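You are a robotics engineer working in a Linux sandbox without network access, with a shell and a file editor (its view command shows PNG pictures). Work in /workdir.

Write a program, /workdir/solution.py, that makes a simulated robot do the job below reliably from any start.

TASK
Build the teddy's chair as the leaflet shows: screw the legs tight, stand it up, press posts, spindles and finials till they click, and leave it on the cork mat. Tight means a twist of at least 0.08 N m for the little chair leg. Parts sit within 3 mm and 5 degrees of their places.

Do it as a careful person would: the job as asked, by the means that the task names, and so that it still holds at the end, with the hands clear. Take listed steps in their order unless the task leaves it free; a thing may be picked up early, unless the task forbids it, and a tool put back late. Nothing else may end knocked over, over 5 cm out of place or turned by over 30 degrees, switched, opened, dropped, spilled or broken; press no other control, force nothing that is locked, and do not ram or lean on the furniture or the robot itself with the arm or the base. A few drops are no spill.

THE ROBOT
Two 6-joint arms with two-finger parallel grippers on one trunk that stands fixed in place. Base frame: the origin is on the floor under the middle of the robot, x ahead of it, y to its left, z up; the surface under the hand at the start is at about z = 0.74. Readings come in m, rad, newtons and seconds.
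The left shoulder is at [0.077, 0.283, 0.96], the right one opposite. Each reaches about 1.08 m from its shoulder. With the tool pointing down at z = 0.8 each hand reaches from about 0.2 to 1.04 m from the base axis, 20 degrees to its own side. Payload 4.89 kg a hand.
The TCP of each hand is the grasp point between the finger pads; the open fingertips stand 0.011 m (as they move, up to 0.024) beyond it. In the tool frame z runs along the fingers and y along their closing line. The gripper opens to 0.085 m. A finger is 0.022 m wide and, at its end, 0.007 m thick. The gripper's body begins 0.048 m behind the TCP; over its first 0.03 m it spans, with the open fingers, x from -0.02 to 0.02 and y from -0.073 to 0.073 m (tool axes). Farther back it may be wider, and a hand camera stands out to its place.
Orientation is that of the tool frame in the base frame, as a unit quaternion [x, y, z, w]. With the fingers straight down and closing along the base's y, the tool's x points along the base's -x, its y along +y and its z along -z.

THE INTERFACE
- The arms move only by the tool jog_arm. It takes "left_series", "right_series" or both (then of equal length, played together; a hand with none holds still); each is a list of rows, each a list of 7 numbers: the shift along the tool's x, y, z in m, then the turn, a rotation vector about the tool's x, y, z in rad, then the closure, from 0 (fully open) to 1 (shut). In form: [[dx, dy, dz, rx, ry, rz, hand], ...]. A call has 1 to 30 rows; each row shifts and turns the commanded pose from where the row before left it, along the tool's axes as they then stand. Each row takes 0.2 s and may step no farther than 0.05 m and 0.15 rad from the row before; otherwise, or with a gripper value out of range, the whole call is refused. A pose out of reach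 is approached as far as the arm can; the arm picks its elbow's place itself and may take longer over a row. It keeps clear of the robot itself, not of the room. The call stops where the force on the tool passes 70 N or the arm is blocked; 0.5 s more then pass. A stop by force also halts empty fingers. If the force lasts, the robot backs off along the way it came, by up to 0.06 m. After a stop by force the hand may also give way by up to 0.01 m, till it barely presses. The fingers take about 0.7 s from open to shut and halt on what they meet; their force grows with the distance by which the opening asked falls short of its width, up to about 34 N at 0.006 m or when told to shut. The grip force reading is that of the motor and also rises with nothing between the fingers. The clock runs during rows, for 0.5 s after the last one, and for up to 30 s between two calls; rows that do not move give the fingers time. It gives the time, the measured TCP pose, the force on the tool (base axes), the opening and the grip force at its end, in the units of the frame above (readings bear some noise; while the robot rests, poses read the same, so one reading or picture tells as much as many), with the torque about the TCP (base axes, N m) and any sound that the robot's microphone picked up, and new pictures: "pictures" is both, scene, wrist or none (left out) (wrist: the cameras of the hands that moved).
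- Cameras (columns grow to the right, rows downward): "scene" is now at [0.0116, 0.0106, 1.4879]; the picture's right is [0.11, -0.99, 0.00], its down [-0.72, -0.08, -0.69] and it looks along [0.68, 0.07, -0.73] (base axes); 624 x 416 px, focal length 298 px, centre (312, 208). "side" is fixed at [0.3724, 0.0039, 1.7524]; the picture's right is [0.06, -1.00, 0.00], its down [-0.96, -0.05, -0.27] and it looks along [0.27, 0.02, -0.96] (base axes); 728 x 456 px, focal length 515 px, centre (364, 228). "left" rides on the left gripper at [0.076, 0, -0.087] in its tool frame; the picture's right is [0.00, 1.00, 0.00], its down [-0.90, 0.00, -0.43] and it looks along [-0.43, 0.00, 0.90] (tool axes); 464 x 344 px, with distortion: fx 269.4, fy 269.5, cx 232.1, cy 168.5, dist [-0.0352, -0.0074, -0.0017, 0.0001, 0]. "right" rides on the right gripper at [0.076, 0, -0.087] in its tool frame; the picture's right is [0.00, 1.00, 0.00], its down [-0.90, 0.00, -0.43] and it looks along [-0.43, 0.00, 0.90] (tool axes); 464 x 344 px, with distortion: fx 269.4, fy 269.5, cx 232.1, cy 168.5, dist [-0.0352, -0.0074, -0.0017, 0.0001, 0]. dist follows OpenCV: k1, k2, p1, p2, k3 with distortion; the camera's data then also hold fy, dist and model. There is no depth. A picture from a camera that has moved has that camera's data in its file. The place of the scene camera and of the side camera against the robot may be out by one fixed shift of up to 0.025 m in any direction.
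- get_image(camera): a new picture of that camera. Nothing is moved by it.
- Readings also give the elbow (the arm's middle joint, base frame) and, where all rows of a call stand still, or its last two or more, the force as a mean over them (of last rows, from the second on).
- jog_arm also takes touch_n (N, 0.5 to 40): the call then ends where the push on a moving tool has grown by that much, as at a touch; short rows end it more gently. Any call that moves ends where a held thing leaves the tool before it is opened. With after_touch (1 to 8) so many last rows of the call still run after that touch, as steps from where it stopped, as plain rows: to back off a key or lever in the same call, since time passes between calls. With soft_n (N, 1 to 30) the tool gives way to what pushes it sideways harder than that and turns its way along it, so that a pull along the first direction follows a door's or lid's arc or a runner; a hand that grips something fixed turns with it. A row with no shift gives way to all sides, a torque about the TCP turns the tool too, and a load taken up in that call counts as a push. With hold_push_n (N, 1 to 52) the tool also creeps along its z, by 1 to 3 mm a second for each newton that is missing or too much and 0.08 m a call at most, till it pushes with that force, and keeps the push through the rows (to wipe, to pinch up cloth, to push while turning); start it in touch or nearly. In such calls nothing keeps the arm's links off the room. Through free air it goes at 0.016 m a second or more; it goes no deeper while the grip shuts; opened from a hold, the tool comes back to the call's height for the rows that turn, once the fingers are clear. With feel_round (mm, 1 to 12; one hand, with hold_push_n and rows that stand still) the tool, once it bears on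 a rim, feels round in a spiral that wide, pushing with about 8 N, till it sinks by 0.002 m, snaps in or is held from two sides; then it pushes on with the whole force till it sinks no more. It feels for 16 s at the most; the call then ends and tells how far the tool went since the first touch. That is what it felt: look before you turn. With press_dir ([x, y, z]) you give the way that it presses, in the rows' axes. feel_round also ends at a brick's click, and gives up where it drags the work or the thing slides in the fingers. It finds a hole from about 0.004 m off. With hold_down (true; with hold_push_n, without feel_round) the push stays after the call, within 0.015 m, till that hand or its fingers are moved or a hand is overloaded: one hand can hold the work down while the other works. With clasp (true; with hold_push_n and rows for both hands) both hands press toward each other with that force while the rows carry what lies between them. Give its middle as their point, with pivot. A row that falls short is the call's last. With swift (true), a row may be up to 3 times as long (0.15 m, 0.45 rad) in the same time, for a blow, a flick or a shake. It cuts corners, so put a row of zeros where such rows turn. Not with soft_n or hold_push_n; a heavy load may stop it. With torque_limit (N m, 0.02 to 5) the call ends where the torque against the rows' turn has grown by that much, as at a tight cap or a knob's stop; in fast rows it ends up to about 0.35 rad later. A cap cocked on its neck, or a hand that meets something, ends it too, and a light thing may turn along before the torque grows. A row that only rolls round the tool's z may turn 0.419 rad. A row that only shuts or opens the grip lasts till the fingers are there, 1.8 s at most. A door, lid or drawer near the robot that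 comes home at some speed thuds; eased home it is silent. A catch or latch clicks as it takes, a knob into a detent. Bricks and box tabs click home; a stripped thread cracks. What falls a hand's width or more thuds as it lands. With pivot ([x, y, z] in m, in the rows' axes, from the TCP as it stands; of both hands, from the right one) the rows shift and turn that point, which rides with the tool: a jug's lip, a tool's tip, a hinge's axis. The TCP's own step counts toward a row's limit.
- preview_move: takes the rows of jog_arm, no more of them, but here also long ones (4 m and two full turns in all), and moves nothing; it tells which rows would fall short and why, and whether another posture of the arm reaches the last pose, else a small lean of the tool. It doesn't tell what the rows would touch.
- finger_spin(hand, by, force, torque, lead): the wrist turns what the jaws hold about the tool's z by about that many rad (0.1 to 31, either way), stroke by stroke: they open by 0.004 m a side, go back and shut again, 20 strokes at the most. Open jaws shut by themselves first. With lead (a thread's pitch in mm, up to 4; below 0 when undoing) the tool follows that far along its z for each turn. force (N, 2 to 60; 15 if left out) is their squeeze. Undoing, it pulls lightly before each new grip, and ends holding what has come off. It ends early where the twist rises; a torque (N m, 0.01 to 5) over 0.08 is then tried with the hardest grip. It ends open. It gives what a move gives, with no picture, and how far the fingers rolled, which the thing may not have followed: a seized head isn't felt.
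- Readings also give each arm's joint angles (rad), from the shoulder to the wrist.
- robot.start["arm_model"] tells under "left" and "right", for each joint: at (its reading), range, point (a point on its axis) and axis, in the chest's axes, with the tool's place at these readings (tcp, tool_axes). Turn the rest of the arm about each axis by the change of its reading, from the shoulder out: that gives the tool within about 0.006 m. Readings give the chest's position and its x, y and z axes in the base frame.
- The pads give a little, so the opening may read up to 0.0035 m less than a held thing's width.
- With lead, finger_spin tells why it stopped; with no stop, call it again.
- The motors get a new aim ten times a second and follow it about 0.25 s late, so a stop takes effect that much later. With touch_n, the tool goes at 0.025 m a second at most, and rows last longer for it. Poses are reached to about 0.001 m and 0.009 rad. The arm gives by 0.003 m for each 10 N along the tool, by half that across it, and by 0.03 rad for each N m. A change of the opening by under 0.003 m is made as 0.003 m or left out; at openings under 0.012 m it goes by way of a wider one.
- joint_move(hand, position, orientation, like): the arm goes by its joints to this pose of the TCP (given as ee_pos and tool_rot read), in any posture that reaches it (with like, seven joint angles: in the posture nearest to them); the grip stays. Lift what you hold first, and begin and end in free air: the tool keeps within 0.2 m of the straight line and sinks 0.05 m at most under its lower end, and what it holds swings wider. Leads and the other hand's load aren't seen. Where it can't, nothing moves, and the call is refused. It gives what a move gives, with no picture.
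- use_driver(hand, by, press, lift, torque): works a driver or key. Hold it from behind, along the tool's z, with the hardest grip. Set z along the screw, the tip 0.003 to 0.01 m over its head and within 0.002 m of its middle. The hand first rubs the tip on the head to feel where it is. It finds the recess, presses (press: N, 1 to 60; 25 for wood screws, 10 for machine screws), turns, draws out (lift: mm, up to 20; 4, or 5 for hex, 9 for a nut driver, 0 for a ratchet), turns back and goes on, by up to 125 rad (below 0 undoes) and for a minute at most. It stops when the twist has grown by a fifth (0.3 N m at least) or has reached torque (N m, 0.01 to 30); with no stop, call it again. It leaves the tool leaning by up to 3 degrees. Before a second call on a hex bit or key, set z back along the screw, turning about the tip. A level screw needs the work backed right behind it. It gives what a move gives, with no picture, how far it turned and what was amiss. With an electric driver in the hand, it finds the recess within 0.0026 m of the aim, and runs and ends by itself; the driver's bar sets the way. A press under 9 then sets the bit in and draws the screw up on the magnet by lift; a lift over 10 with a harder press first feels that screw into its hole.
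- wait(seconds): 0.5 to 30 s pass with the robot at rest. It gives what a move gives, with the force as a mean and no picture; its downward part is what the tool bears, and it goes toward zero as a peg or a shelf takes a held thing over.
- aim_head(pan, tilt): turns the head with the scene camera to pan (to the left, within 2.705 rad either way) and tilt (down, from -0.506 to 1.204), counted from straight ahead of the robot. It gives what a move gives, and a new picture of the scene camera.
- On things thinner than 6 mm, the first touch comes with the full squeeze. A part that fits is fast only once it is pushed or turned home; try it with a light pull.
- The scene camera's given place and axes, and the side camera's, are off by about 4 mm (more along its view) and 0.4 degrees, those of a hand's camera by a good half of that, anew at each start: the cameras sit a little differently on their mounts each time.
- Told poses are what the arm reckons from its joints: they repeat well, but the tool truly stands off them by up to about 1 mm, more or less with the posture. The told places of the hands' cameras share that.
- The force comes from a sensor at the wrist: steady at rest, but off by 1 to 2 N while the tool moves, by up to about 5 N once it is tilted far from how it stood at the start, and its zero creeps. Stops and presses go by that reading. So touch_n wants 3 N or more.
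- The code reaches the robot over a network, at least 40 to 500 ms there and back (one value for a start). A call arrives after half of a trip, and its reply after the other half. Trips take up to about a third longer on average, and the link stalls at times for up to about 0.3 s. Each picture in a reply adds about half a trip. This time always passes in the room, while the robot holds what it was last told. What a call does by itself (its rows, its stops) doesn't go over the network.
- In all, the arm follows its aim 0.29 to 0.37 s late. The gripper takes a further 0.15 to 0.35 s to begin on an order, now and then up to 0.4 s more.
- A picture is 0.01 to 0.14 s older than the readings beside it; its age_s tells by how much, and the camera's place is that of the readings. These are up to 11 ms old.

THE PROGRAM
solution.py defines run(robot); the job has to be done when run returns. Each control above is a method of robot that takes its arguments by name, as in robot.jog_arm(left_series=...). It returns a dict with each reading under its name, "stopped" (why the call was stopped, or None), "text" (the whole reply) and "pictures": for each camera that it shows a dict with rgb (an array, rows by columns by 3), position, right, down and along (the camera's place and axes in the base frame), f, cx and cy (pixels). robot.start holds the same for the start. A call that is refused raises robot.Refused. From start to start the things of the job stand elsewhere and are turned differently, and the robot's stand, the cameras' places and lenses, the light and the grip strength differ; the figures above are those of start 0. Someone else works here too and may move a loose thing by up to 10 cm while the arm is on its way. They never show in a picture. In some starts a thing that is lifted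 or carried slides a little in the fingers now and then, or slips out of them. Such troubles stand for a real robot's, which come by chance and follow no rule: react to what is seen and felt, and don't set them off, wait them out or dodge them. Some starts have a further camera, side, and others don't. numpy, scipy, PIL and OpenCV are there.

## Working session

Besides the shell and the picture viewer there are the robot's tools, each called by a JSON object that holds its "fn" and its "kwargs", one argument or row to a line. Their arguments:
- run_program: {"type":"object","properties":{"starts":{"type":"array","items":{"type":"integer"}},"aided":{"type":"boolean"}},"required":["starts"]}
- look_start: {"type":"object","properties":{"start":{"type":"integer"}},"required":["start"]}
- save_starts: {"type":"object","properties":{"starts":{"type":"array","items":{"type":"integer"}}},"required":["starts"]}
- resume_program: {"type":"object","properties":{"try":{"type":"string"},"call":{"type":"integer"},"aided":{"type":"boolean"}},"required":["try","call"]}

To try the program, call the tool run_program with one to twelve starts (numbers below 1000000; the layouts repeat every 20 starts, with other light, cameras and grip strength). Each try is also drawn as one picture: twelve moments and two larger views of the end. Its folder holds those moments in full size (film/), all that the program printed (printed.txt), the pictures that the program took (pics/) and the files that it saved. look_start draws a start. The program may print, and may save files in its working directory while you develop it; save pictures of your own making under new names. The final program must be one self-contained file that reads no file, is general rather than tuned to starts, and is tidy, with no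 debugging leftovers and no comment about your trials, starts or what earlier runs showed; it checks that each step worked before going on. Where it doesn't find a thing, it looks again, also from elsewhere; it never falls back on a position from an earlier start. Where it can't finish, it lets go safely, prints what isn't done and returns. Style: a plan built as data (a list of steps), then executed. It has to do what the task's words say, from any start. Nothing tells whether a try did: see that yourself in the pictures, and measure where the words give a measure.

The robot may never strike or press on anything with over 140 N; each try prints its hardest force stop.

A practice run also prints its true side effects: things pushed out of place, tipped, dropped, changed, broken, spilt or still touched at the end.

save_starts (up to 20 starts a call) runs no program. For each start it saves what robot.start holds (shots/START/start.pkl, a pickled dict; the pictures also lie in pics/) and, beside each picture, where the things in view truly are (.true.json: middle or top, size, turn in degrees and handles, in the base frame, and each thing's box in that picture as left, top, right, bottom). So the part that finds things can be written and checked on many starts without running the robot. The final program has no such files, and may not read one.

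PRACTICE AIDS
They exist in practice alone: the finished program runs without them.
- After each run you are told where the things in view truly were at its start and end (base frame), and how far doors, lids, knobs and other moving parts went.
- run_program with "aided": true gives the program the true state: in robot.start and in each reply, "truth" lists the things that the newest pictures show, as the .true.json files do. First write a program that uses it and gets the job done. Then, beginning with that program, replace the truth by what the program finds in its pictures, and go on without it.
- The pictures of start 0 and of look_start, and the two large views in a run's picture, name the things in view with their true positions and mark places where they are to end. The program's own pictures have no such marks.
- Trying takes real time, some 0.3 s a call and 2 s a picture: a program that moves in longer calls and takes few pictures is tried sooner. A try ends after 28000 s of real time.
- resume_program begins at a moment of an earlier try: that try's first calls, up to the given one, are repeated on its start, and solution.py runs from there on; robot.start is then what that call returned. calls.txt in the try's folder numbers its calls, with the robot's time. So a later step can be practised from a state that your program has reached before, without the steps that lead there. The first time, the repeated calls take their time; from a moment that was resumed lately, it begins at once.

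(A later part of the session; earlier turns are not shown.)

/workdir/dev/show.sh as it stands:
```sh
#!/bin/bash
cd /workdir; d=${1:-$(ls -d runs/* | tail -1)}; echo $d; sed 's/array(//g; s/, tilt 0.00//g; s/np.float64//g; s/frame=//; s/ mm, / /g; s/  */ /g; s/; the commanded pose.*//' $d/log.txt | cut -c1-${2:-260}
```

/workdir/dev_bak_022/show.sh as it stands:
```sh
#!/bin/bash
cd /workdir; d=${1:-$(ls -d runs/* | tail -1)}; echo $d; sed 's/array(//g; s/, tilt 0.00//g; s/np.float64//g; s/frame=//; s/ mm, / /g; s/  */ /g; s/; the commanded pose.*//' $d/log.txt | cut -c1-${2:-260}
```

```bash
cd /workdir && cat dev/p2_arm.py dev/p3_parts.py
```

```text
# ---------------------------------------------------------------- arms

FULL_OPENING = 85 * MM
FINGER_REACH = 24 * MM
ARM_LENGTH = 0.817
WRIST_ASIDE, WRIST_BEHIND, WRIST_ABOVE = 0.127, 0.1, 0.242
ROLL_RANGE = 168
GIVE = 0.3 * MM

# Twist is the last joint's turn from its middle in degrees, spare how much farther the arm could
# stretch, and joints are the middles of the wrist's housings.
Posture = namedtuple("Posture", "twist spare joints")


@lru_cache
def hand_balls(opening):
    """Middles and radii of balls that cover the hand at this opening, in the tool's frame."""
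    balls = [mm(0, 0, -z, 42) for z in (95, 125, 155, 185)] + [mm(45, 0, -100, 22), mm(76, 0, -95, 28)]
    for back, thick, wide, radius in mm((0, 11, 7, 1), (10, 9, 8, 4), (20, 9, 13, 4), (32, 13, 29, 4),
                                        (42, 18, 47, 4), (55, 18, 53, 4), (70, 18, 58, 4), (88, 18, 61, 4)):
        wide = min(wide + opening / 2, 71 * MM)
        sides = [np.linspace(-half, half, int(half / (6 * MM)) + 2) for half in (thick, wide)]
        balls += [[x, y, FINGER_REACH - back, radius] for x, y in itertools.product(*sides)]
    return np.array(balls)[:, :3], np.array(balls)[:, 3]


def gap_between(tool, opening, other_tool, other_opening):
    """The room between two hands."""
    (points, radii), (others, other_radii) = hand_balls(opening), hand_balls(other_opening)
    return np.min(cdist(tool(points), other_tool(others)) - radii[:, None] - other_radii)


class Body:
    """The robot, with the newest readings and the clicks heard so far."""

    def __init__(self, robot):
        self.robot = robot
        self.readings = robot.start
        self.clicks = 0

    def do(self, control, **arguments):
        try:
            reply = getattr(self.robot, control)(**arguments)
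        except self.robot.Refused as refusal:
            raise Trouble(f"{control} was refused: {refusal}") from refusal
        if "time_s" in reply:
            self.readings = reply
        self.clicks += len(re.findall(r"heard:.*(?:snap|click)", reply["text"]))
        return reply


class Arm:
    """One arm. While it carries a part or has the chair, held is that thing's frame in the tool's.

    Misses counts what has gone wrong since it took its load, and dead ends are poses it was kept from.
    """

    def __init__(self, body, side):
        self.body, self.side = body, side
        self.sign = 1 if side == "left" else -1
        self.closure = float(np.clip(1 - self.opening / FULL_OPENING, 0, 1))
        self.mount = Frame(CAMERA_PLACE, CAMERA_AXES)
        self.base = np.array([0.06, self.sign * 0.42, 0.96])
        self.load, self.held, self.has_chair = None, None, False
        self.misses, self.dead_ends = 0, []

    def reading(self, name):
        return np.array(self.body.readings[f"{self.side}_{name}"], float)

    @property
    def tool(self):
        return Frame(self.reading("ee_pos"), Rotation.from_quat(self.reading("tool_rot")).as_matrix())

    @property
    def opening(self):
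        return float(self.reading("gripper_width"))

    @property
    def roll(self):
        """How far the last joint stands from its middle, as a turn about the tool's z."""
        return -self.sign * self.reading("joint angles")[6]

    def bearing(self, point):
        """The tool's yaw over this point with the last joint in its middle."""
        x, y, _ = np.moveaxis(point - self.base, -1, 0)
        return np.degrees(np.arctan2(y, x) + self.sign * np.arcsin(WRIST_ASIDE / np.maximum(np.hypot(x, y), WRIST_ASIDE)))

    def posture(self, frame):
        """How the arm stands, elbow up, with the tool at this frame. The origin may be many points."""
        wrist = frame.backed(WRIST_ABOVE).origin
        heading = np.radians(self.bearing(wrist))
        side = np.stack([-np.sin(heading), np.cos(heading), 0 * heading], axis=-1)
        spoke = unit(np.cross(frame.axes[:, 2], side))
        knuckle = wrist - WRIST_BEHIND * spoke
        forearm = knuckle + self.sign * WRIST_ASIDE * side
        x, y, _ = np.moveaxis(-spoke @ frame.axes, -1, 0)
        return Posture(np.degrees(np.arctan2(y, x)), ARM_LENGTH - np.linalg.norm(forearm - self.base, axis=-1),
                       (wrist, knuckle, forearm))

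    def spare_reach(self, points):
        """How much farther the arm could stretch with the tool pointing down at these points."""
        return self.posture(Frame(points, pointing_down())).spare

    def reaches(self, frame, twist=ROLL_RANGE):
        """Whether the arm gets there, leaving out poses like those at which it was held up before."""
        posture = self.posture(frame)
        return (abs(posture.twist) < twist and posture.spare > 8 * MM
                and not any(end.at_height(frame.origin[2]).distance_to(frame) < 25 * MM and end.angle_to(frame) < 25
                            for end in self.dead_ends))

    def crossing(self, point):
        """How far the point lies beyond the middle, on the other arm's side."""
        return max(0.0, -self.sign * point[1] - 50 * MM)

    def within_reach(self, frame, spare=8 * MM):
        """The frame, drawn toward the arm's base as far as needed."""
        inward = unit((self.base - frame.origin) * [1, 1, 0])
        while self.posture(frame).spare < spare:
            frame = frame.shifted(inward * 2 * MM)
        return frame

    def balls(self, frame, opening):
        """Middles and radii of balls that cover the hand and the forearm with the tool at this frame."""
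        points, radii = hand_balls(opening)
        wrist, knuckle, forearm = self.posture(frame).joints
        way = forearm - self.base
        bend = np.sqrt(max(0, ARM_LENGTH ** 2 - way @ way)) / 2
        elbow = self.base + way / 2 + bend * unit(np.cross(way, np.cross(UP, way)))
        joints = np.r_[np.linspace(wrist, knuckle, 3), np.linspace(knuckle, forearm, 3), np.linspace(forearm, elbow, 9)]
        return np.r_[frame(points), joints], np.r_[radii, [60 * MM] * len(joints)]

    def room(self, solids, frame, opening, shifts=np.zeros((1, 3))):
        """The least room that the solids leave the hand and the forearm at this frame, so shifted."""
        points, radii = self.balls(frame, opening)
        return clearance(solids, points + shifts[:, None], radii)

    def row(self, shift=(0, 0, 0), spin=(0, 0, 0)):
        return [*map(float, shift), *map(float, spin), self.closure]

    def rows(self, start, end, pace=0.045, swing=0.14):
        shift = end.origin - start.origin
        spin = Rotation.from_matrix(start.axes.T @ end.axes).as_rotvec()
        count = int(max(1, np.ceil(np.linalg.norm(shift) / pace), np.ceil(np.linalg.norm(spin) / swing)))
        step = Rotation.from_rotvec(spin / count).as_matrix()
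        rows, axes = [], start.axes
        for _ in range(count):
            rows.append(self.row(shift @ axes / count, spin / count))
            axes = axes @ step
        return rows

    def rolling(self, angle):
        count = max(1, int(np.ceil(abs(angle) / 0.41)))
        return [self.row(spin=(0, 0, angle / count))] * count

    def play(self, rows, **options):
        for first in range(0, len(rows), 30):
            reply = self.body.do("jog_arm", **{f"{self.side}_series": rows[first:first + 30]}, **options)
            if reply["stopped"]:
                break
        check("left the tool" not in reply["text"], f"the {self.side} hand lost what it held")
        return reply

    def move(self, *targets, pace=0.045, swing=0.14):
        """Through free air by way of the targets; the last must be reached."""
        rows, start = [], self.tool
        for target in targets:
            rows += self.rows(start, target, pace, swing)
            start = target
        for _ in range(3):
            stop = self.play(rows)["stopped"]
            if stop:
                break
            if not self.is_at(start):
                self.play([self.row()] * 3)
            if self.is_at(start):
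                return
            rows = self.rows(self.tool, start, pace, swing)
        self.dead_ends.append(start)
        raise Trouble(f"the {self.side} arm does not get to {start.origin.round(3)}: {stop or 'out of reach'}")

    def rest(self):
        self.body.do("wait", seconds=1.0)

    def is_at(self, target):
        return self.tool.distance_to(target) < 4 * MM and self.tool.angle_to(target) < 1.5

    def yaws(self, *frames):
        """The tool's yaws at these frames, counted the way that the last joint can turn."""
        return [self.bearing(frame.origin) + self.posture(frame).twist for frame in frames]

    def route(self, target, bow):
        """Frames 20 mm apart on a way to the target that is bowed away from the robot."""
        tool = self.tool
        turns = Slerp([0, 0.5, 1], Rotation.from_matrix(
            [tool.axes, pointing_down(np.mean(self.yaws(tool, target))), target.axes]))
        way = target.origin - tool.origin
        return [Frame(tool.origin + share * way + [bow * np.sin(np.pi * share), 0, 0], turns(share).as_matrix())
                for share in np.linspace(0, 1, 3 + int((np.hypot(*way[:2]) + abs(bow)) / (20 * MM)))]

    def travel(self, target, height):
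        """Up to height, across and down to target, turning the wrist the way its joint allows."""
        tool = self.tool
        start, end = (f if f.origin[2] > height - MM else self.within_reach(f.at_height(height))
                      for f in (tool, target))
        yaws = self.yaws(start, end)
        middle = Frame((start.origin + end.origin) / 2, pointing_down(np.mean(yaws)))
        stops = [start, *([middle] if abs(yaws[1] - yaws[0]) > 130 else []), end]
        self.move(*[b for a, b in zip([tool] + stops, stops)
                    if min(a.distance_to(b), b.distance_to(target)) > MM or b is middle], target)

    def settle(self, target, point=(0, 0, 0), tolerance=0.6 * MM, tries=5):
        """Creeps on until the given point of the tool stands over its target."""
        for _ in range(tries):
            tool = self.tool
            miss = target(point) - tool(point)
            lean = Rotation.from_matrix(tool.axes.T @ target.axes).as_rotvec()
            lean[np.degrees(np.abs(lean)) < 0.45] = 0
            trace("settle", miss / MM, np.degrees(lean))
            if np.hypot(*miss[:2]) < tolerance and abs(miss[2]) < MM and not lean.any():
                return
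            axes = tool.axes @ Rotation.from_rotvec(0.7 * lean).as_matrix()
            self.play(self.rows(tool, Frame(tool(point) + 0.7 * miss - axes @ point, axes)))

    def slide(self, shift, pace, **options):
        """A straight shift of the commanded pose, in base axes."""
        tool = self.tool
        return self.play(self.rows(tool, tool.shifted(shift), pace), **options)

    def creep_to(self, target, touch=5, pace=4 * MM):
        """Slowly to the target; tells whether it touched something on the way."""
        return bool(self.play(self.rows(self.tool, target, pace), touch_n=touch)["stopped"])

    def back_off(self, distance):
        self.slide(-distance * self.tool.axes[:, 2], 20 * MM)

    def lower_to(self, z, touch=4, pace=1.5 * MM):
        """Straight down to this height; tells whether it touched something on the way."""
        return bool(self.slide(UP * (z - self.tool.origin[2]), pace, touch_n=touch)["stopped"])

    def upward_force(self, shift=0.0):
        """The mean upward force on the tool at rest, after a small step along the tool."""
        self.play([self.row((0, 0, shift))] + [self.row()] * 3)
        return self.reading("mean force")[2]

    def push(self, force):
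        self.play([self.row()] * 6, hold_push_n=force)

    def ease_off(self, free):
        """Rises until the upward force is back near what it was in free air."""
        for _ in range(4):
            load = self.reading("force")[2] - free
            if load < 3:
                break
            self.slide(UP * load * GIVE, 3 * MM)

    def aim_opening(self, opening):
        """Sets the opening that the next rows ask for."""
        self.closure = float(np.clip(1 - opening / FULL_OPENING, 0, 1))

    def grip(self, opening):
        self.aim_opening(opening)
        self.play([self.row()])
        return self.opening

    def take_hold(self, part, frame, grip):
        """Notes how the part, which stood at frame, sits now that the fingers have centred it."""
        held = grip.inverse()
        held.origin[::2] = self.tool.local(frame.origin)[::2]
        self.load, self.held = part, part.kind.likest(held, part.kind.grip.inverse())
        part.hand, part.lost, self.misses = self.side, False, 0

    @property
    def is_empty(self):
        return self.opening < 3 * MM

    def holds_properly(self):
        return self.misses < 2 and self.load.kind.is_usual(self.held.inverse())

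    def swing_to(self, target, like):
        """By the joints to target, in the posture nearest to the given angles."""
        reply = self.body.do("joint_move", hand=self.side, position=target.origin.tolist(), like=like,
                             orientation=Rotation.from_matrix(target.axes).as_quat().tolist())
        check(not reply["stopped"], f"the {self.side} arm met something: {reply['stopped']}")

    def look(self):
        reply = self.play([self.row()], pictures="wrist")
        return View(reply["pictures"][self.side], self.tool, self.mount, self.opening)


# ---------------------------------------------------------------- the kit

TABLE = 0.74
MAT_TOP = TABLE + 4 * MM
TRAY_TOP = TABLE + 20 * MM
MAT_SIZE = mm(206, 246)
TRAY_SIZE = mm(250, 190)


def rectangle(size, radius):
    return np.array([[x * size[0] / 2, y * size[1] / 2, radius] for x, y in ((1, 1), (-1, 1), (-1, -1), (1, -1))])


MAT = Board(rectangle(MAT_SIZE, MM), TABLE - MAT_TOP, 0.0, spacing=6 * MM)
TABLE_TOP = Board(rectangle(mm(4000, 4000), MM), TABLE - 0.1, TABLE, spacing=1.0)
FINGER = Board(rectangle(mm(22, 8), MM), -20 * MM, FINGER_REACH)
HAND_SHAPE = Lathe(mm((-300, 100), (0, 100)), spacing=50 * MM)
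LEAFLET = Board(rectangle(mm(200, 480), MM), 0.0, 0.2, spacing=1.0)
LEAFLET_FROM_MAT = mm(290, 20, 0)
TRAY = Board(rectangle(TRAY_SIZE, 8 * MM), TABLE - TRAY_TOP, 0.0, key=-WARM, spacing=5 * MM)

# The seat's frame lies on whichever face is up, with x toward the chair's back.
SEAT_THICKNESS = 18 * MM
SEAT_CORNERS = mm([80, 85, 22], [-80, 85, 36], [-80, -85, 36], [80, -85, 22])
LEG_HOLES = mm([-42, 48, 3], [42, -48, 3], [-42, -48, 3], [42, 48, 3])
BACK_HOLES = mm([58, -66, 5.5], [58, 66, 5.5])
FRONT_HOLES = mm([-35, -66, 5.5], [-35, 66, 5.5])
SPINDLE_HOLES = mm([58, -32, 3.5], [58, 0, 3.5], [58, 32, 3.5])
OTHER_FACE = Frame(-UP * SEAT_THICKNESS, turn("x", 180))
SEAT_UNDERSIDE = Board(SEAT_CORNERS, -SEAT_THICKNESS, 0.0, LEG_HOLES, spacing=6 * MM)
SEAT_FACE = Board(SEAT_CORNERS, -SEAT_THICKNESS, 0.0, [*BACK_HOLES, *FRONT_HOLES, *SPINDLE_HOLES], spacing=6 * MM)

POST_FOOT = [(-12, 3.2), (-8.5, 5), (0, 5), (0, 8.5), (4, 8.5), (10, 7), (24, 8.8), (45, 6.1), (53, 8.5), (60, 8.5)]
POST_HEAD = [(110, 6), (125, 6), (125, 4), (136.5, 4), (140, 2.5)]
ARMREST_HEIGHT, RAIL_HEIGHT, RAIL_THICKNESS = mm(60, 125, 26)
BIG_HOLE = mm(51.5, 0, 0)

LEG_SHAPE = Lathe(mm((-9, 3), (0, 3), (0, 10), (4, 9.8), (11, 8.2), (15, 10), (17.5, 10.2), (22, 8.7), (32, 9.6),
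                     (45, 11.2), (55, 10.4), (66, 8.7), (76, 7.9), (79.5, 10.3), (83, 8.3), (88, 9.4), (125, 6.6)))
LEG_COLLAR_SHAPE = Lathe(np.c_[LEG_SHAPE.heights, LEG_SHAPE.radii][:8], 0.8 * MM)
BACK_POST_SHAPE = Lathe(mm(*POST_FOOT, (60, 6), *POST_HEAD))
POST_HEAD_SHAPE = Lathe(mm(*POST_HEAD), spacing=0.5 * MM)
ARM_POST_SHAPE = Lathe(mm(*POST_FOOT, (60, 4), (66.5, 4), (70, 2.5)), spacing=2 * MM)
SPINDLE_SHAPE = Lathe(mm((-12, 1.6), (-9, 3), (0, 3), (0, 5), (38, 6.2), (102, 4.8), (125, 4.5), (125, 3), (130.5, 3),
                         (133.5, 1.5)))
FINIAL_SHAPE = Lathe(mm((0, 8), (4, 8), (6, 6), (11, 8.9), (15, 9.3), (19.5, 8), (23, 4.6), (24.5, 1.5)), MM)
ARMREST_SHAPE = Board(mm([64.5, 11.2, 10], [-64.5, 13.7, 12], [-64.5, -13.7, 12], [64.5, -11.2, 10]), 0.0, 10 * MM,
                      holes=mm([-41.5, 0, 4.5]), bores=mm([51.5, 0, 6.5]), spacing=3 * MM)
RAIL_PEGS = [(Lathe(mm((0, 3), (6.5, 3), (8, 2)), 1.5 * MM), Frame(mm(x, 0, 26))) for x in (-66, 66)]
RAIL_SHAPE = Board(rectangle(mm(168, 18), 6 * MM), 0.0, RAIL_THICKNESS, pegs=RAIL_PEGS, spacing=3 * MM)


class Kind:
    """A sort of part; the measures are given in mm.

    Hold is the TCP's height over its foot in the usual grip, which has the camera on its +x side.
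    Width is what the jaws read there, and lead the height over its place at which it first meets
    the chair. Spots are places along its length to take it by when it lies. Slack is the room
    that is left under it in case it slides in the fingers.
    """

    def __init__(self, name, shape, hold, width, lead, spots):
        self.name, self.shape, self.spots = name, shape, mm(*spots)
        self.hold, self.width, self.lead = mm(hold, width, lead)
        self.grip = Frame(UP * self.hold, pointing_down(180))
        self.round = isinstance(shape, Lathe)
        self.lengthwise = np.eye(3)[np.argmax(shape.half)]
        self.middle, self.length = shape.centre @ self.lengthwise, 2 * shape.half.max()
        self.stands = shape.bottom == 0
        self.slack = (22 if self.stands else 45) * MM
        self.girth = np.median(np.interp(self.line()[:, 2], shape.heights, shape.radii) if self.round else shape.half)

    def spun(self, axis, degrees):
        """The part turned about its middle, in its own frame."""
        axes = turn(axis, degrees)
        return Frame(self.shape.centre - axes @ self.shape.centre, axes)

    def likenesses(self):
        """Turns that leave the part the same."""
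        if self.round:
            return [self.spun("z", yaw) for yaw in (0, 180, 90, -90)]
        return [Frame(), self.spun("z" if self.shape.pegs else "x", 180)]

    def likest(self, frame, wanted):
        """Of the frames that put the part as this one does, the one that is turned most like wanted."""
        if self.round:
            (a, b, _), (c, d, _), _ = frame.axes.T @ wanted.axes
            return frame.turned("z", np.degrees(np.arctan2(c - b, a + d)))
        return min((frame @ likeness for likeness in self.likenesses()), key=wanted.angle_to)

    def is_usual(self, grip):
        """Whether the part can be fitted when the tool has this frame in the part's."""
        usual = self.grip.inverse()
        miss = self.grip @ self.likest(grip.inverse(), usual)
        play = (5 + (25 if self.stands else 35) * self.lengthwise) * MM
        return miss.angle_to(Frame()) < 10 and np.all(np.abs(miss.origin) < play)

    @cached_property
    def attitudes(self):
        """Turns that leave the part looking much the same."""
        if not self.round:
            return [self.spun("x", roll) @ self.spun("y", flip) for roll in range(0, 180, 15) for flip in (0, 180)]
        if self.length > 4 * self.girth:
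            return [Frame(), self.spun("y", 180)]
        return [Frame(), *(self.spun("yz", (tilt, heading)) for tilt in (55, 90, 125) for heading in range(0, 360, 24))]

    def along(self, centre, lengthwise):
        """A frame that puts its middle at this point and its length this way."""
        side = unit(np.cross(UP, lengthwise) + 1e-9 * np.cross((1, 0, 0), lengthwise))
        up = np.cross(lengthwise, side)
        axes = np.c_[-up, side, lengthwise] if self.round else np.c_[lengthwise, side, up]
        return Frame(centre - axes @ self.shape.centre, axes)

    def line(self, count=12):
        """Points from end to end along its middle."""
        return self.shape.centre + np.linspace(-1, 1, count)[:, None] * self.lengthwise * self.shape.half

    def extent(self, frame):
        """How low and how high it reaches when it is at this frame."""
        reach = np.abs(frame.axes[2]) * self.shape.half
        reach = np.hypot(*reach[:2]) + reach[2] if self.round else reach.sum()
        return frame(self.shape.centre)[2] + np.array([-reach, reach])

    def nearest_side(self, direction):
        """The way out of its long side or its top that is nearest to this one, in its own frame."""
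        if self.round and direction[2] < 0.9:
            return unit(direction * [1, 1, 0])
        k = 1 + np.argmax(np.abs(direction[1:]))
        return np.eye(3)[k] * np.sign(direction[k])


LEG = Kind("leg", LEG_SHAPE, 85, 20.4, 9, (10, 25, 42, 65, 85, 110))
BACK_POST = Kind("back post", BACK_POST_SHAPE, 97, 11.6, 12, (2, 14, 24, 52, 75, 97, 118))
ARM_POST = Kind("short post", ARM_POST_SHAPE, 42, 16.5, 12, (0, 24, 55))
ARMREST = Kind("armrest", ARMREST_SHAPE, 22, 25.5, 80, (-50, -25, 0, 25, 50))
SPINDLE = Kind("spindle", SPINDLE_SHAPE, 92, 10.6, 12, (10, 25, 42, 70, 95, 115))
RAIL = Kind("top rail", RAIL_SHAPE, 28, 17.7, 15, (-46, -20, 0, 20, 46))
FINIAL = Kind("finial", FINIAL_SHAPE, 26, 18.2, 8, (-6, 15))


class Part:
    """A part with its slot in the frame of its tray and its home in the frame of the seat.

    Stray is where it was last known to be, if not in its slot.
    """

    def __init__(self, kind, tray, slot, home):
        self.kind, self.tray, self.hand = kind, tray, tray
        self.slot, self.home = (Frame.level(mm(*pose[:3]), pose[3]) for pose in (slot, home))
        self.stray = None
        self.lost = self.fitted = False


def kit():
    """All parts in the leaflet's order; slots and homes are x, y, z in mm and a yaw."""
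    return [
        Part(LEG, "left", (20, -10, 0, 180), (-42, 48, 0, 180)),
        Part(LEG, "left", (20, 55, 0, 180), (42, -48, 0, 180)),
        Part(LEG, "left", (85, -10, 0, 180), (-42, -48, 0, 180)),
        Part(LEG, "left", (85, 55, 0, 180), (42, 48, 0, 180)),
        Part(BACK_POST, "right", (90, 60, 0, 180), (58, -66, 0, 0)),
        Part(BACK_POST, "right", (90, -60, 0, 180), (58, 66, 0, 0)),
        Part(ARM_POST, "right", (-25, 60, 0, 180), (-35, -66, 0, -90)),
        Part(ARM_POST, "right", (-25, -60, 0, 180), (-35, 66, 0, 90)),
        Part(ARMREST, "left", (-45, 20, 8, 90), (6.5, 66, 60, 0)),
        Part(ARMREST, "left", (45, -68, 8, 0), (6.5, -66, 60, 0)),
        Part(SPINDLE, "right", (33, 60, 0, 180), (58, -32, 0, 90)),
        Part(SPINDLE, "right", (33, -60, 0, 180), (58, 0, 0, 90)),
        Part(SPINDLE, "right", (60, 0, 0, 180), (58, 32, 0, 90)),
        Part(RAIL, "right", (-90, 0, 0, 90), (58, 0, 125, 90)),
        Part(FINIAL, "left", (-98, -45, 0, 180), (58, 66, 151, 0)),
        Part(FINIAL, "left", (-98, 45, 0, 180), (58, -66, 151, 0)),
    ]
```

```bash
cd /workdir && cat dev/p4_bench.py dev/p5_search.py dev/p5z_mover.py
```

```text
# ---------------------------------------------------------------- knowing the table

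PARKING_HEIGHT = 1.08


class Bench:
    """What is known of the things on the table, and how the hands get about among them."""

    def __init__(self, robot):
        self.body = Body(robot)
        self.left, self.right = Arm(self.body, "left"), Arm(self.body, "right")
        self.arms = {"left": self.left, "right": self.right}
        self.parts = kit()
        self.trays, self.mat, self.seat = {}, None, None
        self.standing, self.place = False, None

    def other(self, arm):
        return self.right if arm is self.left else self.left

    def holder_of(self, part):
        return next((arm for arm in self.arms.values() if arm.load is part), None)

    def frame_of(self, part):
        arm = self.holder_of(part)
        if arm:
            return arm.tool @ arm.held
        if part.fitted:
            return (self.seat @ OTHER_FACE if self.standing and part.kind is LEG else self.seat) @ part.home
        return part.stray or self.trays[part.tray] @ part.slot

    def parts_on_seat(self):
        return [part for part in self.parts if part.fitted and (part.kind is not LEG or not self.standing)]

    def solids(self, but=()):
        """The parts whose places are known, as shapes with frames."""
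        return [(part.kind.shape, self.frame_of(part)) for part in self.parts if not part.lost and part not in but]

    def seat_solid(self):
        return SEAT_FACE if self.standing else SEAT_UNDERSIDE, self.seat

    def floors(self):
        return [(TABLE_TOP, Frame()), (MAT, self.mat), *((TRAY, tray) for tray in self.trays.values())]

    def leaflet(self):
        return [(LEAFLET, Frame(self.mat.origin + LEAFLET_FROM_MAT))]

    def chair_model(self):
        members = self.parts_on_seat()
        return Model([(self.seat_solid()[0], Frame())] + [(part.kind.shape, part.home) for part in members],
                     self.solids([part for part in self.parts if part.fitted]))

    def skyline(self):
        """The height of the highest thing that stands on the table."""
        return max(self.seat.origin[2], *(part.kind.extent(self.frame_of(part))[1] for part in self.parts
                                          if not part.lost and not self.holder_of(part)))

    def clear_height(self, arm):
        """The height at which the hand, with what it carries, passes over everything."""
        below = [FINGER_REACH]
        if arm.load:
            below += [-arm.load.kind.extent(Frame(axes=axes) @ arm.held)[0] for axes in (arm.tool.axes, pointing_down())]
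        return self.skyline() + max(below) + 20 * MM

    def spare_spot(self, arm):
        """A free place on the table, beside this hand's tray."""
        return (self.trays[arm.side] @ Frame(mm(-10, arm.sign * 180, 0))).at_height(TABLE)

    def park(self, arm):
        """Gets a hand out of the way; with a part in it, it stays over the table."""
        if arm.load:
            spot = self.spare_spot(arm).at_height(self.clear_height(arm)).origin
            place, height = arm.within_reach(Frame(spot, pointing_down(arm.bearing(spot)))), 0.0
        else:
            place, height = Frame([0.5, arm.sign * 0.5, PARKING_HEIGHT], pointing_down()), PARKING_HEIGHT
        if not arm.has_chair and not arm.is_at(place):
            arm.travel(place, max(height, self.clear_height(arm) if self.seat else 0))

    def go(self, arm, target):
        self.park(self.other(arm))
        arm.travel(target, self.clear_height(arm))

    def look_from(self, arm, place):
        self.go(arm, place)
        return arm.look()

    def low_route(self, arm, target, bow):
        """A bowed way to the target on which the hand and its load just pass over everything."""
        kind, solids = arm.load.kind, [*self.floors(), *self.leaflet(), self.seat_solid(), *self.solids([arm.load])]
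        load, girth = arm.held(kind.line()), np.median(kind.shape.half) + 18 * MM
        stations = arm.route(target, bow)
        apart = np.abs(np.subtract.outer(*[np.arange(len(stations))] * 2))
        for _ in range(2):
            hands, radii = zip(*(arm.balls(station, arm.opening) for station in stations))
            loads = np.array([station(load) for station in stations]) - UP * (kind.slack - girth)
            heights = [station.origin[2] for station in stations] + lift_needed(
                solids, np.concatenate([hands, loads], axis=1), np.r_[radii[0] + 12 * MM, [girth] * len(load)])
            heights[[0, -1]] = np.maximum(heights[[0, -1]], [arm.tool.origin[2], target.origin[2]])
            heights = np.max(heights - apart * 38 * MM, axis=1)
            stations = [arm.within_reach(station.at_height(height)) for station, height in zip(stations, heights)]
        return stations

    def carry(self, arm, target):
        """Takes the load there no higher than need be, so that it does not fall far if it slips."""
        self.park(self.other(arm))
        route = min((self.low_route(arm, target, bow) for bow in mm(0, 45, -45, 90)),
                    key=lambda stations: sum(station.origin[2] - TABLE - arm.load.kind.hold for station in stations))
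        log("carry", len(route), [int(s.origin[2] / MM) for s in route], round((route[len(route) // 2].origin[0] - (route[0].origin[0] + route[-1].origin[0]) / 2) / MM))
        arm.move(*route, target)

    def survey(self):
        """Finds the mat and the trays roughly, with the head camera."""
        self.park(self.left)
        self.park(self.right)
        for pan, tilt in ((0.0, 0.85), (0.2, 0.7), (-0.2, 1.0)):
            view = View(self.body.do("aim_head", pan=pan, tilt=tilt)["pictures"]["scene"])
            chart = Map(view, np.array([0.7, 0, TABLE + 10 * MM]), np.array([0.3, 0.75]), 4 * MM)
            middle = chart.seen & np.all(np.abs(chart.points[..., :2] - [0.72, 0]) < [0.2, 0.55], axis=-1)
            blue, green = (tint - np.median(tint[middle]) for tint in tints(chart.rgb))
            mat, share = match_rectangle(chart, (green < -0.14) & (blue < -0.15), MAT_SIZE)
            shares = [share]
            for arm in (self.left, self.right):
                side = arm.sign * (chart.points[..., 1] - mat.origin[1]) > 0
                tray, share = match_rectangle(chart, (blue > 0.35) & (green < blue) & side, TRAY_SIZE)
                self.trays[arm.side] = tray.at_height(TRAY_TOP)
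                shares.append(share)
            log("survey", mat, self.trays, np.array(shares))
            if min(shares) > 0.4:
                self.mat = mat.at_height(MAT_TOP)
                self.seat = self.mat.raised(SEAT_THICKNESS)
                return
        raise Trouble("the mat and the trays are not to be seen")

    def find_seat(self, arm):
        """Looks for the seat all about where it was, from one place after another."""
        for aside in (0, 90, -90):
            place = self.seat.shifted(mm(0, aside, 0)).at_height(max(self.clear_height(arm), 1.0 + 0.06 * self.standing))
            view = self.look_from(arm, arm.within_reach(Frame(place.origin, pointing_down(arm.bearing(place.origin)))))
            fit = find_level([view], self.chair_model(), self.seat, 130 * MM, 44)
            fit = max((find_level([view], self.chair_model(), fit.frame @ Frame.level((0, 0, 0), yaw), 6 * MM, 2, FLOATING)
                       for yaw in (0, 180)), key=lambda found: found.share)
            log("find seat", fit, self.seat)
            if fit.share > 0.55:
                self.seat = fit.frame.at_height(self.seat.origin[2])
                return
        raise Trouble("the seat is not to be seen")

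    def calibrate(self, side):
        """Finds how a hand camera truly sits, from views of the seat's holes all round."""
        arm = self.arms[side]
        arm.aim_opening(FULL_OPENING)
        self.find_seat(arm)
        views, sights = [], []
        for yaw, height in ((-70, 190), (-120, 95), (0, 95), (120, 95), (70, 190)):
            axes = pointing_down(arm.bearing(self.seat.origin) + yaw)
            arm.travel(arm.within_reach(Frame(self.seat.origin + mm(0, 0, height), axes)), 0.0)
            view = arm.look()
            seat = find_level([view], Model.of(SEAT_UNDERSIDE), self.seat, 15 * MM, 2, FLOATING).frame
            for k, hole in enumerate(LEG_HOLES * [1, 1, 0], 1):
                fit = fit_outline([view], Model.of(SEAT_UNDERSIDE, groups=slice(k, k + 1)), seat, SHIFT, (2.5, 1.5))
                if fit.shares[0] > 0.8:
                    sights.append((view, hole, view.project(fit.frame(hole))))
            views.append(view)
        check(len(sights) >= 12, "too few of the seat's holes were seen")

        def unpack(values):
            mount = Frame(CAMERA_PLACE + values[:3], CAMERA_AXES @ Rotation.from_rotvec(values[3:6]).as_matrix())
            return mount, self.seat @ Frame.level([*values[6:8], 0], np.degrees(values[8]))

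        def misses(values):
            mount, seat = unpack(values)
            errors = [view.project(seat(hole), view.tool @ mount) - pixel for view, hole, pixel in sights]
            return np.r_[np.ravel(errors), values[:3] * 0.2 / (2 * MM), values[3:6] * 0.2 / 0.005]

        result = least_squares(misses, np.zeros(9), loss="soft_l1", f_scale=0.3, x_scale=MM)
        log("calib", arm.side, len(sights), result.x[:3] / MM, np.degrees(result.x[3:6]), np.percentile(np.abs(result.fun), [50, 80, 100]))
        check(np.percentile(np.abs(result.fun), 80) < 0.6, "the views of the seat do not agree")
        arm.mount, self.seat = unpack(result.x)
        for view in views:
            view.camera = view.tool @ arm.mount
        fit = find_level(views, Model.of(MAT), self.mat, 60 * MM, 6)
        log("mat", fit, self.seat); truth()
        if fit.share > 0.3:
            self.mat = fit.frame

    def find_tray(self, side):
        arm = self.arms[side]
        for aside in (0, 80, -80):
            tray = self.trays[side]
            view = self.look_from(arm, arm.within_reach(Frame(tray(mm(0, aside, 240)), pointing_down(tray.yaw, -15))))
            chart = Map(view, tray.origin, 0.25, 2.5 * MM)
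            blue, green = tints(chart.rgb)
            warm = np.percentile(blue[chart.seen], 35)
            tray, _ = match_rectangle(chart, (blue > warm + 0.35) & (green - blue < 0.4), TRAY_SIZE)
            fit = find_level([view], Model.of(TRAY, self.solids()), tray, 12 * MM, 4)
            log("tray", side, fit)
            if fit.share > 0.5:
                self.trays[side] = fit.frame
                return
        raise Trouble(f"the {side} tray is not to be seen")

    def follow_seat(self, arm, view):
        """Tells whether the view shows the seat about where it was; if not, looks for it."""
        fit = find_level([view], self.chair_model(), self.seat, 10 * MM, 6)
        log("seat", round(fit.share, 2), fit.frame, self.seat.local(fit.frame.origin) / MM)
        if fit.share > 0.55:
            self.seat = fit.frame
        else:
            self.find_seat(arm)
        return fit.share > 0.55


# ---------------------------------------------------------------- looking for a part that went astray

COLUMN = UP * np.arange(0, 0.3, 0.025)[:, None]


class Finder(Bench):
    """Looks for lost parts."""

    hunts = 0

    def chair_holder(self):
        return next((arm for arm in self.arms.values() if arm.has_chair), None)

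    def free_arms(self):
        return [arm for arm in self.arms.values() if not arm.load and not arm.has_chair]

    def obstacles(self, near, but=()):
        """What stands about near this point, the other hand included where it has the chair."""
        solids = [self.seat_solid(), *self.solids(but)]
        solids += [(HAND_SHAPE, arm.tool) for arm in self.arms.values() if arm.has_chair]
        return [(shape, frame) for shape, frame in solids if shape.distance(frame.local(near)) < 0.4]

    def lookouts(self, swing):
        """Hands and places from which all of the table within reach is seen, under the seat too."""
        places = []
        for arm in self.free_arms():
            seat, tray = (frame.at_height(TABLE).origin for frame in (self.seat, self.trays[arm.side]))
            aside = mm(0, arm.sign, 0)
            for point, yaw, pitch in ((tray - 30 * aside, 0, -15), (seat + 60 * aside, -80, 5), (seat, -15, 12),
                                      (tray + 200 * aside, 0, -15), (tray + mm(240, 0, 0), 0, 10),
                                      (tray - 140 * aside - mm(90, 0, 0), 0, -15)):
                place = outlook(point, arm.sign * (yaw + swing), pitch, 0.46)
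                place = arm.within_reach(place.at_height(max(place.origin[2], self.clear_height(arm))))
                if arm.reaches(place):
                    places.append((arm, place))
        return places

    def sockets(self, part):
        """The empty slots and holes that the part could have fallen into."""
        twins = [twin for twin in self.parts if twin.kind is part.kind]
        return ([self.trays[twin.tray] @ twin.slot for twin in twins if twin.fitted or twin.stray]
                + [self.seat @ twin.home.raised(3 * MM * (not part.kind.stands)) for twin in twins if not twin.fitted])

    def suspects(self, part):
        """Looks all over the table; gives the frames at which the part may be, the likeliest first."""
        if not self.chair_holder():
            self.find_seat(max(self.free_arms(), key=lambda arm: arm.sign * self.seat.origin[1]))
        views = [self.look_about(arm, place) for arm, place in self.lookouts((0, -40, 40)[self.hunts % 3])]
        self.hunts += 1
        kind, seat, floors, others = part.kind, self.seat_solid(), self.floors(), self.solids([part])
        blinds = [seat, *others, *floors[2:]]
        fits = sightings([Scan(view, kind, others, seat, floors[1:]) for view in views], [seat, *floors], blinds)
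        for socket in self.sockets(part):
            centre = socket(kind.shape.centre)
            showing = [view for view in views if view.shows(centre) and in_sight(blinds, centre, view.camera.origin, -MM)]
            if showing:
                fits.append(fit_outline(varied_views(showing, centre), Model.of(kind.shape, blinds), socket, range(3)))
        log("suspects", [(round(float(f.share), 2), round(float(self.credit(kind, f)), 2), (f.frame(kind.shape.centre) / MM).round()) for f in fits]); true_part(part, None)
        fits.sort(key=lambda fit: -self.credit(kind, fit))
        return [fit.frame for fit in fits[:4] if fit.share > 0.4]

    def credit(self, kind, fit):
        """How far a fit is to be believed: the leaflet's print and borders look somewhat like parts."""
        return fit.share - 0.15 * (clearance(self.leaflet(), fit.frame(kind.shape.centre)) < 25 * MM)

    def vantages(self, part, frame):
        """A hand and two places, well apart, from which it sees much of the part from nearby."""
        line, lengthwise = frame(part.kind.line()), frame.axes @ part.kind.lengthwise
        centre = line.mean(axis=0)
        obstacles, options = self.obstacles(centre, [part]), []
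        solids = obstacles + self.floors() + self.leaflet()
        nearest = max(0.14, 1.15 * part.kind.length)
        for arm, yaw, pitch in itertools.product(self.free_arms(), range(0, 360, 30), (-15, 5, 25)):
            for distance in nearest * 1.25 ** np.arange(7):
                place = outlook(centre, yaw, pitch, distance)
                if arm.reaches(place) and arm.room(solids, place, FULL_OPENING, self.descent(arm, place)) > 15 * MM:
                    eye = place(CAMERA_PLACE)
                    seen = in_sight(obstacles, line, eye, -MM).mean()
                    merit = seen ** 2 / (distance + 2 * arm.crossing(place.origin))
                    options.append((merit, arm, place, np.cross(unit(eye - centre), lengthwise)))
                    break
        pairs = [(min(a[0], b[0]) * min(np.linalg.norm(np.cross(a[3], b[3])), 0.7), a[1], [a[2], b[2]])
                 for a, b in itertools.combinations(options, 2) if a[1] is b[1]]
        return max(pairs, key=lambda pair: pair[0], default=(0, None, []))[1:]

    def descent(self, arm, place):
        """The shifts through which the hand comes down to this place."""
        top = arm.within_reach(place.at_height(max(place.origin[2], self.clear_height(arm))))
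        return np.linspace(0, 1, 2 + int(top.distance_to(place) / 0.025))[:, None] * (top.origin - place.origin)

    def look_about(self, arm, place):
        arm.aim_opening(FULL_OPENING)
        return self.look_from(arm, place)

    def look_closely(self, part, frame):
        arm, places = self.vantages(part, frame)
        if not places:
            return Fit(frame, 0.0, ())
        views = [self.look_about(arm, place) for place in places]
        fit = fit_freely(views, part.kind, frame, self.obstacles(frame.origin, [part]) + self.floors()[2:])
        log("closely", arm.side, fit); true_part(part, fit.frame)
        return fit

    def search(self, part):
        """Gives the frame of a part that has strayed."""
        kind = part.kind
        fits = [] if part.lost else [self.look_closely(part, part.stray)]
        if not fits or fits[0].share < 0.6:
            part.lost = True
            for frame in self.suspects(part):
                fits.append(self.look_closely(part, frame))
                if self.credit(kind, fits[-1]) > 0.62:
                    break
        fit = max(fits, key=lambda found: self.credit(kind, found), default=None)
        check(fit and self.credit(kind, fit) > 0.48, f"the {kind.name} is not to be found")
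        frame = kind.likest(fit.frame, Frame())
        if kind.stands and frame.tilt < (8 if kind.round else 2.5):
            frame = Frame.level(frame(kind.shape.centre) - kind.shape.centre, frame.yaw)
        part.stray, part.lost = frame, False
        return frame


# ---------------------------------------------------------------- carrying the chair

class Mover(Finder):
    """Takes the chair by one of its parts and sets it down elsewhere."""

    def lift_chair(self, arm, height):
        if not arm.has_chair:
            arm.has_chair, arm.held = True, arm.tool.inverse() @ self.seat
        arm.slide(UP * height, 5 * MM)
        log("lifted", arm.reading("force"), arm.reading("ft_torque")); truth()

    def lower_chair(self, arm, place):
        """Lowers the chair, which hangs a little over this place, until it rests."""
        check(arm.lower_to((place @ arm.held.inverse()).origin[2] - 12 * MM, pace=2 * MM), "the chair found no rest")
        log("down", (arm.tool @ arm.held).origin / MM - place.origin / MM); truth()
        self.seat = place

    def carry_chair(self, arm, place, height=30 * MM):
        self.lift_chair(arm, height)
        arm.move(place.raised(height) @ arm.held.inverse(), pace=10 * MM, swing=0.05)
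        self.lower_chair(arm, place)

    def release_chair(self, arm):
        arm.has_chair = False
        arm.grip(arm.opening + 20 * MM)
        arm.back_off(90 * MM)

    def handles(self):
        """Grips by which the standing chair can be lifted, in the seat's frame, with their widths."""
        rail = [part for part in self.parts_on_seat() if part.kind is RAIL]
        if rail:
            return [(rail[0].home @ like @ RAIL.grip, RAIL.width) for like in RAIL.likenesses()]
        return [(Frame(post.home(mm(0, 0, 120)), pointing_down(np.degrees(np.arctan2(*post.home.origin[1::-1])) + side)),
                 BACK_POST.width) for post in self.parts_on_seat() if post.kind is BACK_POST for side in (90, -90)]

    def take_chair(self, arm, place):
        """Grips the standing chair so that this hand can carry it to the place."""
        handles = [handle for handle in self.handles() if all(arm.reaches(seat @ handle[0])
                                                              for seat in (self.seat, place.raised(30 * MM)))]
        check(handles, "the chair offers the hand nothing to lift it by")
        grip, width = max(handles, key=lambda handle: arm.sign * self.seat(handle[0].origin)[1]
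                          - 0.1 * MM * abs(arm.posture(self.seat @ handle[0]).twist))
        arm.aim_opening(width + 16 * MM)
        view = self.look_from(arm, arm.within_reach((self.seat @ grip).raised(70 * MM)))
        check(self.follow_seat(arm, view), "the chair has moved")
        arm.move(arm.within_reach((self.seat @ grip).raised(52 * MM)), pace=0.02)
        check(not arm.creep_to(self.seat @ grip, touch=3), "something is in the way of the hand")
        arm.settle(self.seat @ grip)
        check(abs(arm.grip(0) - width) < 2.5 * MM, "the hand did not get a good hold of the chair")

    def draw_chair_aside(self, points):
        """Moves the chair as far from these points as there is room for, and keeps hold of it."""
        feet = np.concatenate([LEG.line() + leg.home.origin for leg in self.parts[:4]])
        chair = self.seat(np.r_[OTHER_FACE(feet), SEAT_FACE.rim])
        solids = self.floors()[2:] + self.leaflet() + self.solids([p for p in self.parts if p.fitted or p.stray])
        level = points * [1, 1, 0] + self.seat.origin * UP
        shifts = [shift for shift in grid(0.08, 0.2, 0, step=0.01)
                  if np.min(chair[:len(feet), 0]) + shift[0] > self.mat.origin[0] - 0.16
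                  and clearance(solids, chair + np.linspace(0.5, 1, 3)[:, None, None] * shift) > 18 * MM]
        shift = max(shifts, key=lambda shift: np.minimum(SEAT_FACE.distance(self.seat.local(level - shift) - UP * MM), 0.08).mean()
                    + 0.02 * abs(shift[1]) - 0.05 * np.linalg.norm(shift), default=np.zeros(3))
        arm = self.left if shift[1] > 0 else self.right
        log("aside", shift / MM)
        self.take_chair(arm, self.seat.shifted(shift))
        self.carry_chair(arm, self.seat.shifted(shift))

    def border(self, chair, shifts=np.zeros((1, 3))):
        """How far within the mat's edge the feet of the standing chair are, so shifted."""
        feet = self.mat.local(chair(LEG_HOLES) + shifts[:, None])[..., :2]
        return (MAT_SIZE / 2 - np.abs(feet)).min(axis=(1, 2))

    def is_in_place(self):
        return (self.seat.distance_to(self.place) < 30 * MM and self.seat.angle_to(self.place) < 15
                and self.border(self.seat)[0] > min(8 * MM, self.border(self.place)[0] - 4 * MM))

    def put_chair_back(self):
        """Returns the standing chair to its place on the mat, if it is off it and can be lifted."""
        arm = self.chair_holder()
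        if not arm:
            if not self.standing or self.is_in_place() or not self.handles():
                return
            arm = max(self.free_arms(), key=lambda arm: arm.sign * self.seat.origin[1])
            self.take_chair(arm, self.place)
        self.park(self.other(arm))
        self.carry_chair(arm, self.place)
        self.release_chair(arm)
```

```bash
cd /workdir && for s in 21 22 23 24 25 26 27 28 29 30 31 32; do echo "=== $s"; bash dev/show.sh runs/023_start$s 200 | grep -B9 -A0 "did not go in" | grep -v TRUEHELD | grep -E "collar|touch|felt|gauge|did not go|seat|held" ; done | cut -c1-200 | head -150
```

```text
=== 21
#43 t=110.9 seat 0.82 [ 690.3 -129.9 762. ] yaw 11.10 [0.16 0.01 0. ]
#43 t=110.9 collar 0.40229885057471265 [0.99 1.17 0. ]
#46 t=116.7 touch True [ 0.54 0.03 32.72]
#49 t=122.7 gauge 28.72038970958346
screw in part 1 (leg): the leg did not go in
=== 22
#374 t=894.5 seat 0.86 [ 679.2 -127.5 887. ] yaw 146.58 [-0.41 -0.36 0. ]
#377 t=901.7 touch True [ 0.05 -0.06 13.96]
#378 t=919.3 felt [-1.55 -0.16 13.76]
#381 t=924.2 gauge 12.958437410638401
press in part 7 (short post): the short post did not go in
=== 23
#87 t=222.3 seat 0.93 [657.6 20. 762. ] yaw 14.96 [2.12 1.25 0. ]
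#87 t=222.3 collar 0.4367816091954023 [-2.12 -0.77 0.01]
#90 t=227.8 touch True [-0.31 -0.08 40.44]
#93 t=234.5 gauge 31.54603321538918
screw in part 2 (leg): the leg did not go in
 TRUE [('mat', [659, 19, 744], -77.0, None), ('seat', [660, 21, 878], 95.0, 0), ('armrest', [648, 86, 952], 95.0, 0), ('armrest', [659, -46, 952], 95.0, 0), ('rail', [605, -257, 777], -48.0, 0), ('leg
#819 t=2074.4 seat 0.83 [657.9 19.3 887. ] yaw -178.41 [2.63 1.65 0. ]
#819 t=2074.4 held 0.51 [0.46 0. 0.38] [-0.23 0. 28.1 ] [-25.51 0.24 0. ] 0.6079571190283941
#822 t=2080.3 touch True [-0.25 0.09 23.5 ]
put on part 14 (top rail): the top rail did not go in
=== 24
=== 25
#287 t=617.5 seat 0.85 [747.7 22.4 762. ] yaw -44.93 [ 4.92 -4.16 0. ]
#287 t=617.5 collar 0.5393258426966292 [-0.62 -0.45 0.01]
#290 t=622.1 touch True [-0.32 -0.02 41.6 ]
#293 t=628.3 gauge 32.7037701720011
screw in part 4 (leg): the leg did not go in
#792 t=1798.5 seat 0.85 [738.1 7.2 887. ] yaw 159.76 [-0.73 -0.14 0. ]
#792 t=1798.5 held 0.75 [0.87 0.63 0.23] [ 0.41 0. 28.5 ] [-2.42 0.03 0.01] 1.0362693653455377
#796 t=1805.1 touch True [ 0.64 0.01 14.3 ]
#797 t=1809.7 felt [2.74 1.81 7.6 ]
put on part 14 (top rail): the top rail did not go in
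=== 26
 TRUE [('mat', [664, -36, 744], -106.0, None), ('seat', [664, -36, 753], 74.0, 180), ('armrest', [739, 224, 773], -92.0, 0), ('armrest', [653, 316, 773], -2.0, 0), ('rail', [580, -355, 777], -90.0, 0)
#49 t=126.8 seat 0.9 [664.2 -36.1 762. ] yaw -16.25 [0.06 0.05 0. ]
#49 t=126.8 collar 0.2857142857142857 [ 2.64 -0.58 -0. ]
#54 t=134.3 touch True [ 0.37 -0.22 54.8 ]
#57 t=141.2 gauge 46.004046776914166
screw in part 1 (leg): the leg did not go in
#175 t=433.9 seat 0.92 [666.1 -36.2 762. ] yaw -14.47 [ 0.28 -0.01 0. ]
#175 t=433.9 collar 0.39080459770114945 [ 1.96 0.14 -0. ]
#185 t=450.4 touch True [-0.65 0.31 11.37]
#186 t=468.1 felt [-3.75 -0.09 10.17]
#189 t=473.8 gauge 6.071916687222845
screw in part 3 (leg): the leg did not go in
=== 27
 TRUE [('mat', [760, -9, 744], -109.0, None), ('seat', [760, -9, 753], 71.0, 180), ('armrest', [802, 271, 773], -94.0, 0), ('armrest', [718, 365, 773], -4.0, 0), ('rail', [680, -305, 777], -90.0, 0), 
#97 t=214.3 seat 0.88 [760.8 -8.5 762. ] yaw -19.04 [-0.36 -0.1 0. ]
#97 t=214.3 collar 0.35365853658536583 [1.96 1.52 0.01]
#100 t=218.1 touch True [ 0.8 -0.04 54.7 ]
#103 t=224.1 gauge 45.80263091564962
screw in part 2 (leg): the leg did not go in
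#181 t=395.5 seat 0.83 [763. -8.3 762. ] yaw -20.41 [2.03 0.84 0. ]
#181 t=395.5 collar 0.6956521739130435 [ 0.12 -0.99 -0. ]
#184 t=400.1 touch True [-0.04 -0.59 40.4 ]
#187 t=405.4 gauge 36.20096282748187
screw in part 3 (leg): the leg did not go in
#2053 t=5773.4 seat 0.67 [750.8 -17.7 887. ] yaw 161.15 [ 0.15 -0.2 0. ]
#2056 t=5780.1 touch True [ 0.18 -0.17 20.32]
#2059 t=5785.3 gauge 17.116437616950808
press in part 13 (spindle): the spindle did not go in
#2240 t=6337.4 seat 0.79 [751.7 -17.4 887. ] yaw 160.61 [-0.58 -0.46 0. ]
#2247 t=6345.8 touch True [-0.54 -0.19 13.93]
#2250 t=6352.3 gauge 6.329382486461865
press in part 15 (finial): the finial did not go in
 TRUE [('mat', [764, -7, 744], -109.0, None), ('seat', [751, -17, 878], 71.0, 0), ('armrest', [766, 48, 952], 70.0, 0), ('armrest', [723, -78, 952], 71.0, 0), ('rail', [696, 1, 1029], -110.0, 0), ('le
#2257 t=6361.5 seat 0.81 [751.6 -17.3 887. ] yaw 160.67 [ 0.17 -0.06 0. ]
#2260 t=6367.1 touch True [ 0.06 -0.12 7.7 ]
#2261 t=6384.4 felt [-0.24 1.38 7.5 ]
#2264 t=6390.9 gauge -0.09874162945111564
press in part 15 (finial): the finial did not go in
=== 28
#107 t=217.1 seat 0.95 [727.9 -77. 762. ] yaw 19.13 [0.25 0.13 0. ]
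#107 t=217.1 collar 0.3181818181818182 [0.37 0.17 0. ]
#110 t=222.4 touch True [-0.7 -0.43 28.16]
#113 t=227.7 gauge 24.157595503536577
screw in part 2 (leg): the leg did not go in
=== 29
=== 30
#200 t=473.9 seat 0.89 [743.3 -45.1 762. ] yaw -1.62 [ 0.06 -0.21 0. ]
#200 t=473.9 collar 0.611764705882353 [-3.03 0.02 -0.01]
#203 t=480.4 touch True [ 0.31 -0.72 17.7 ]
#206 t=486.4 gauge 8.795007407711552
screw in part 3 (leg): the leg did not go in
#256 t=587.3 seat 0.9 [743.6 -45.4 762. ] yaw -1.73 [ 0.17 -0.29 0. ]
#256 t=587.3 collar 0.6111111111111112 [-2.67 0.52 -0. ]
#259 t=593.7 touch True [-0.13 0.04 18.7 ]
#262 t=599.8 gauge 9.502011895526019
screw in part 4 (leg): the leg did not go in
#384 t=863.7 seat 0.93 [737.8 -30.8 887. ] yaw 164.96 [ 0.11 -1.07 0. ]
#389 t=872.9 touch True [ 0.18 0.45 11.21]
#390 t=890.3 felt [ 0.08 3.05 10.81]
#393 t=894.8 gauge 9.90549180624889
press in part 7 (short post): the short post did not go in
=== 31
#82 t=207.6 seat 0.91 [659.3 -6.4 762. ] yaw -20.58 [ 0.1 -0.53 0. ]
#82 t=207.6 collar 0.46153846153846156 [ 0.01 -0.36 -0. ]
#85 t=214.3 touch True [-0.18 0.32 22.09]
#88 t=220.3 gauge 17.892098674369915
screw in part 2 (leg): the leg did not go in
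=== 32
#130 t=344.5 seat 0.91 [644.1 27.2 762. ] yaw -16.99 [0.21 0.01 0. ]
#130 t=344.5 collar 0.4069767441860465 [-0.61 -0.31 0.01]
#133 t=350.2 touch True [ 0.22 -0.64 27.63]
#136 t=355.8 gauge 23.529039534375684
screw in part 2 (leg): the leg did not go in
#755 t=1892.1 seat 0.82 [648.8 31. 887. ] yaw 175.77 [0.55 0.53 0. ]
#759 t=1899.1 touch True [-0.47 -0.11 7.3 ]
#760 t=1916.5 felt [-0.67 1.89 7. ]
#763 t=1922.2 gauge 5.798494033317558
press in part 15 (finial): the finial did not go in
#787 t=1966.4 seat 0.85 [648.5 31.7 887. ] yaw 175.84 [-0.02 -0.12 0. ]
#790 t=1972.5 touch True [ 0.57 -0.57 4.7 ]
#791 t=1989.9 felt [1.17 2.73 4.6 ]
#794 t=1995.5 gauge 6.601471470294884
press in part 16 (finial): the finial did not go in
```

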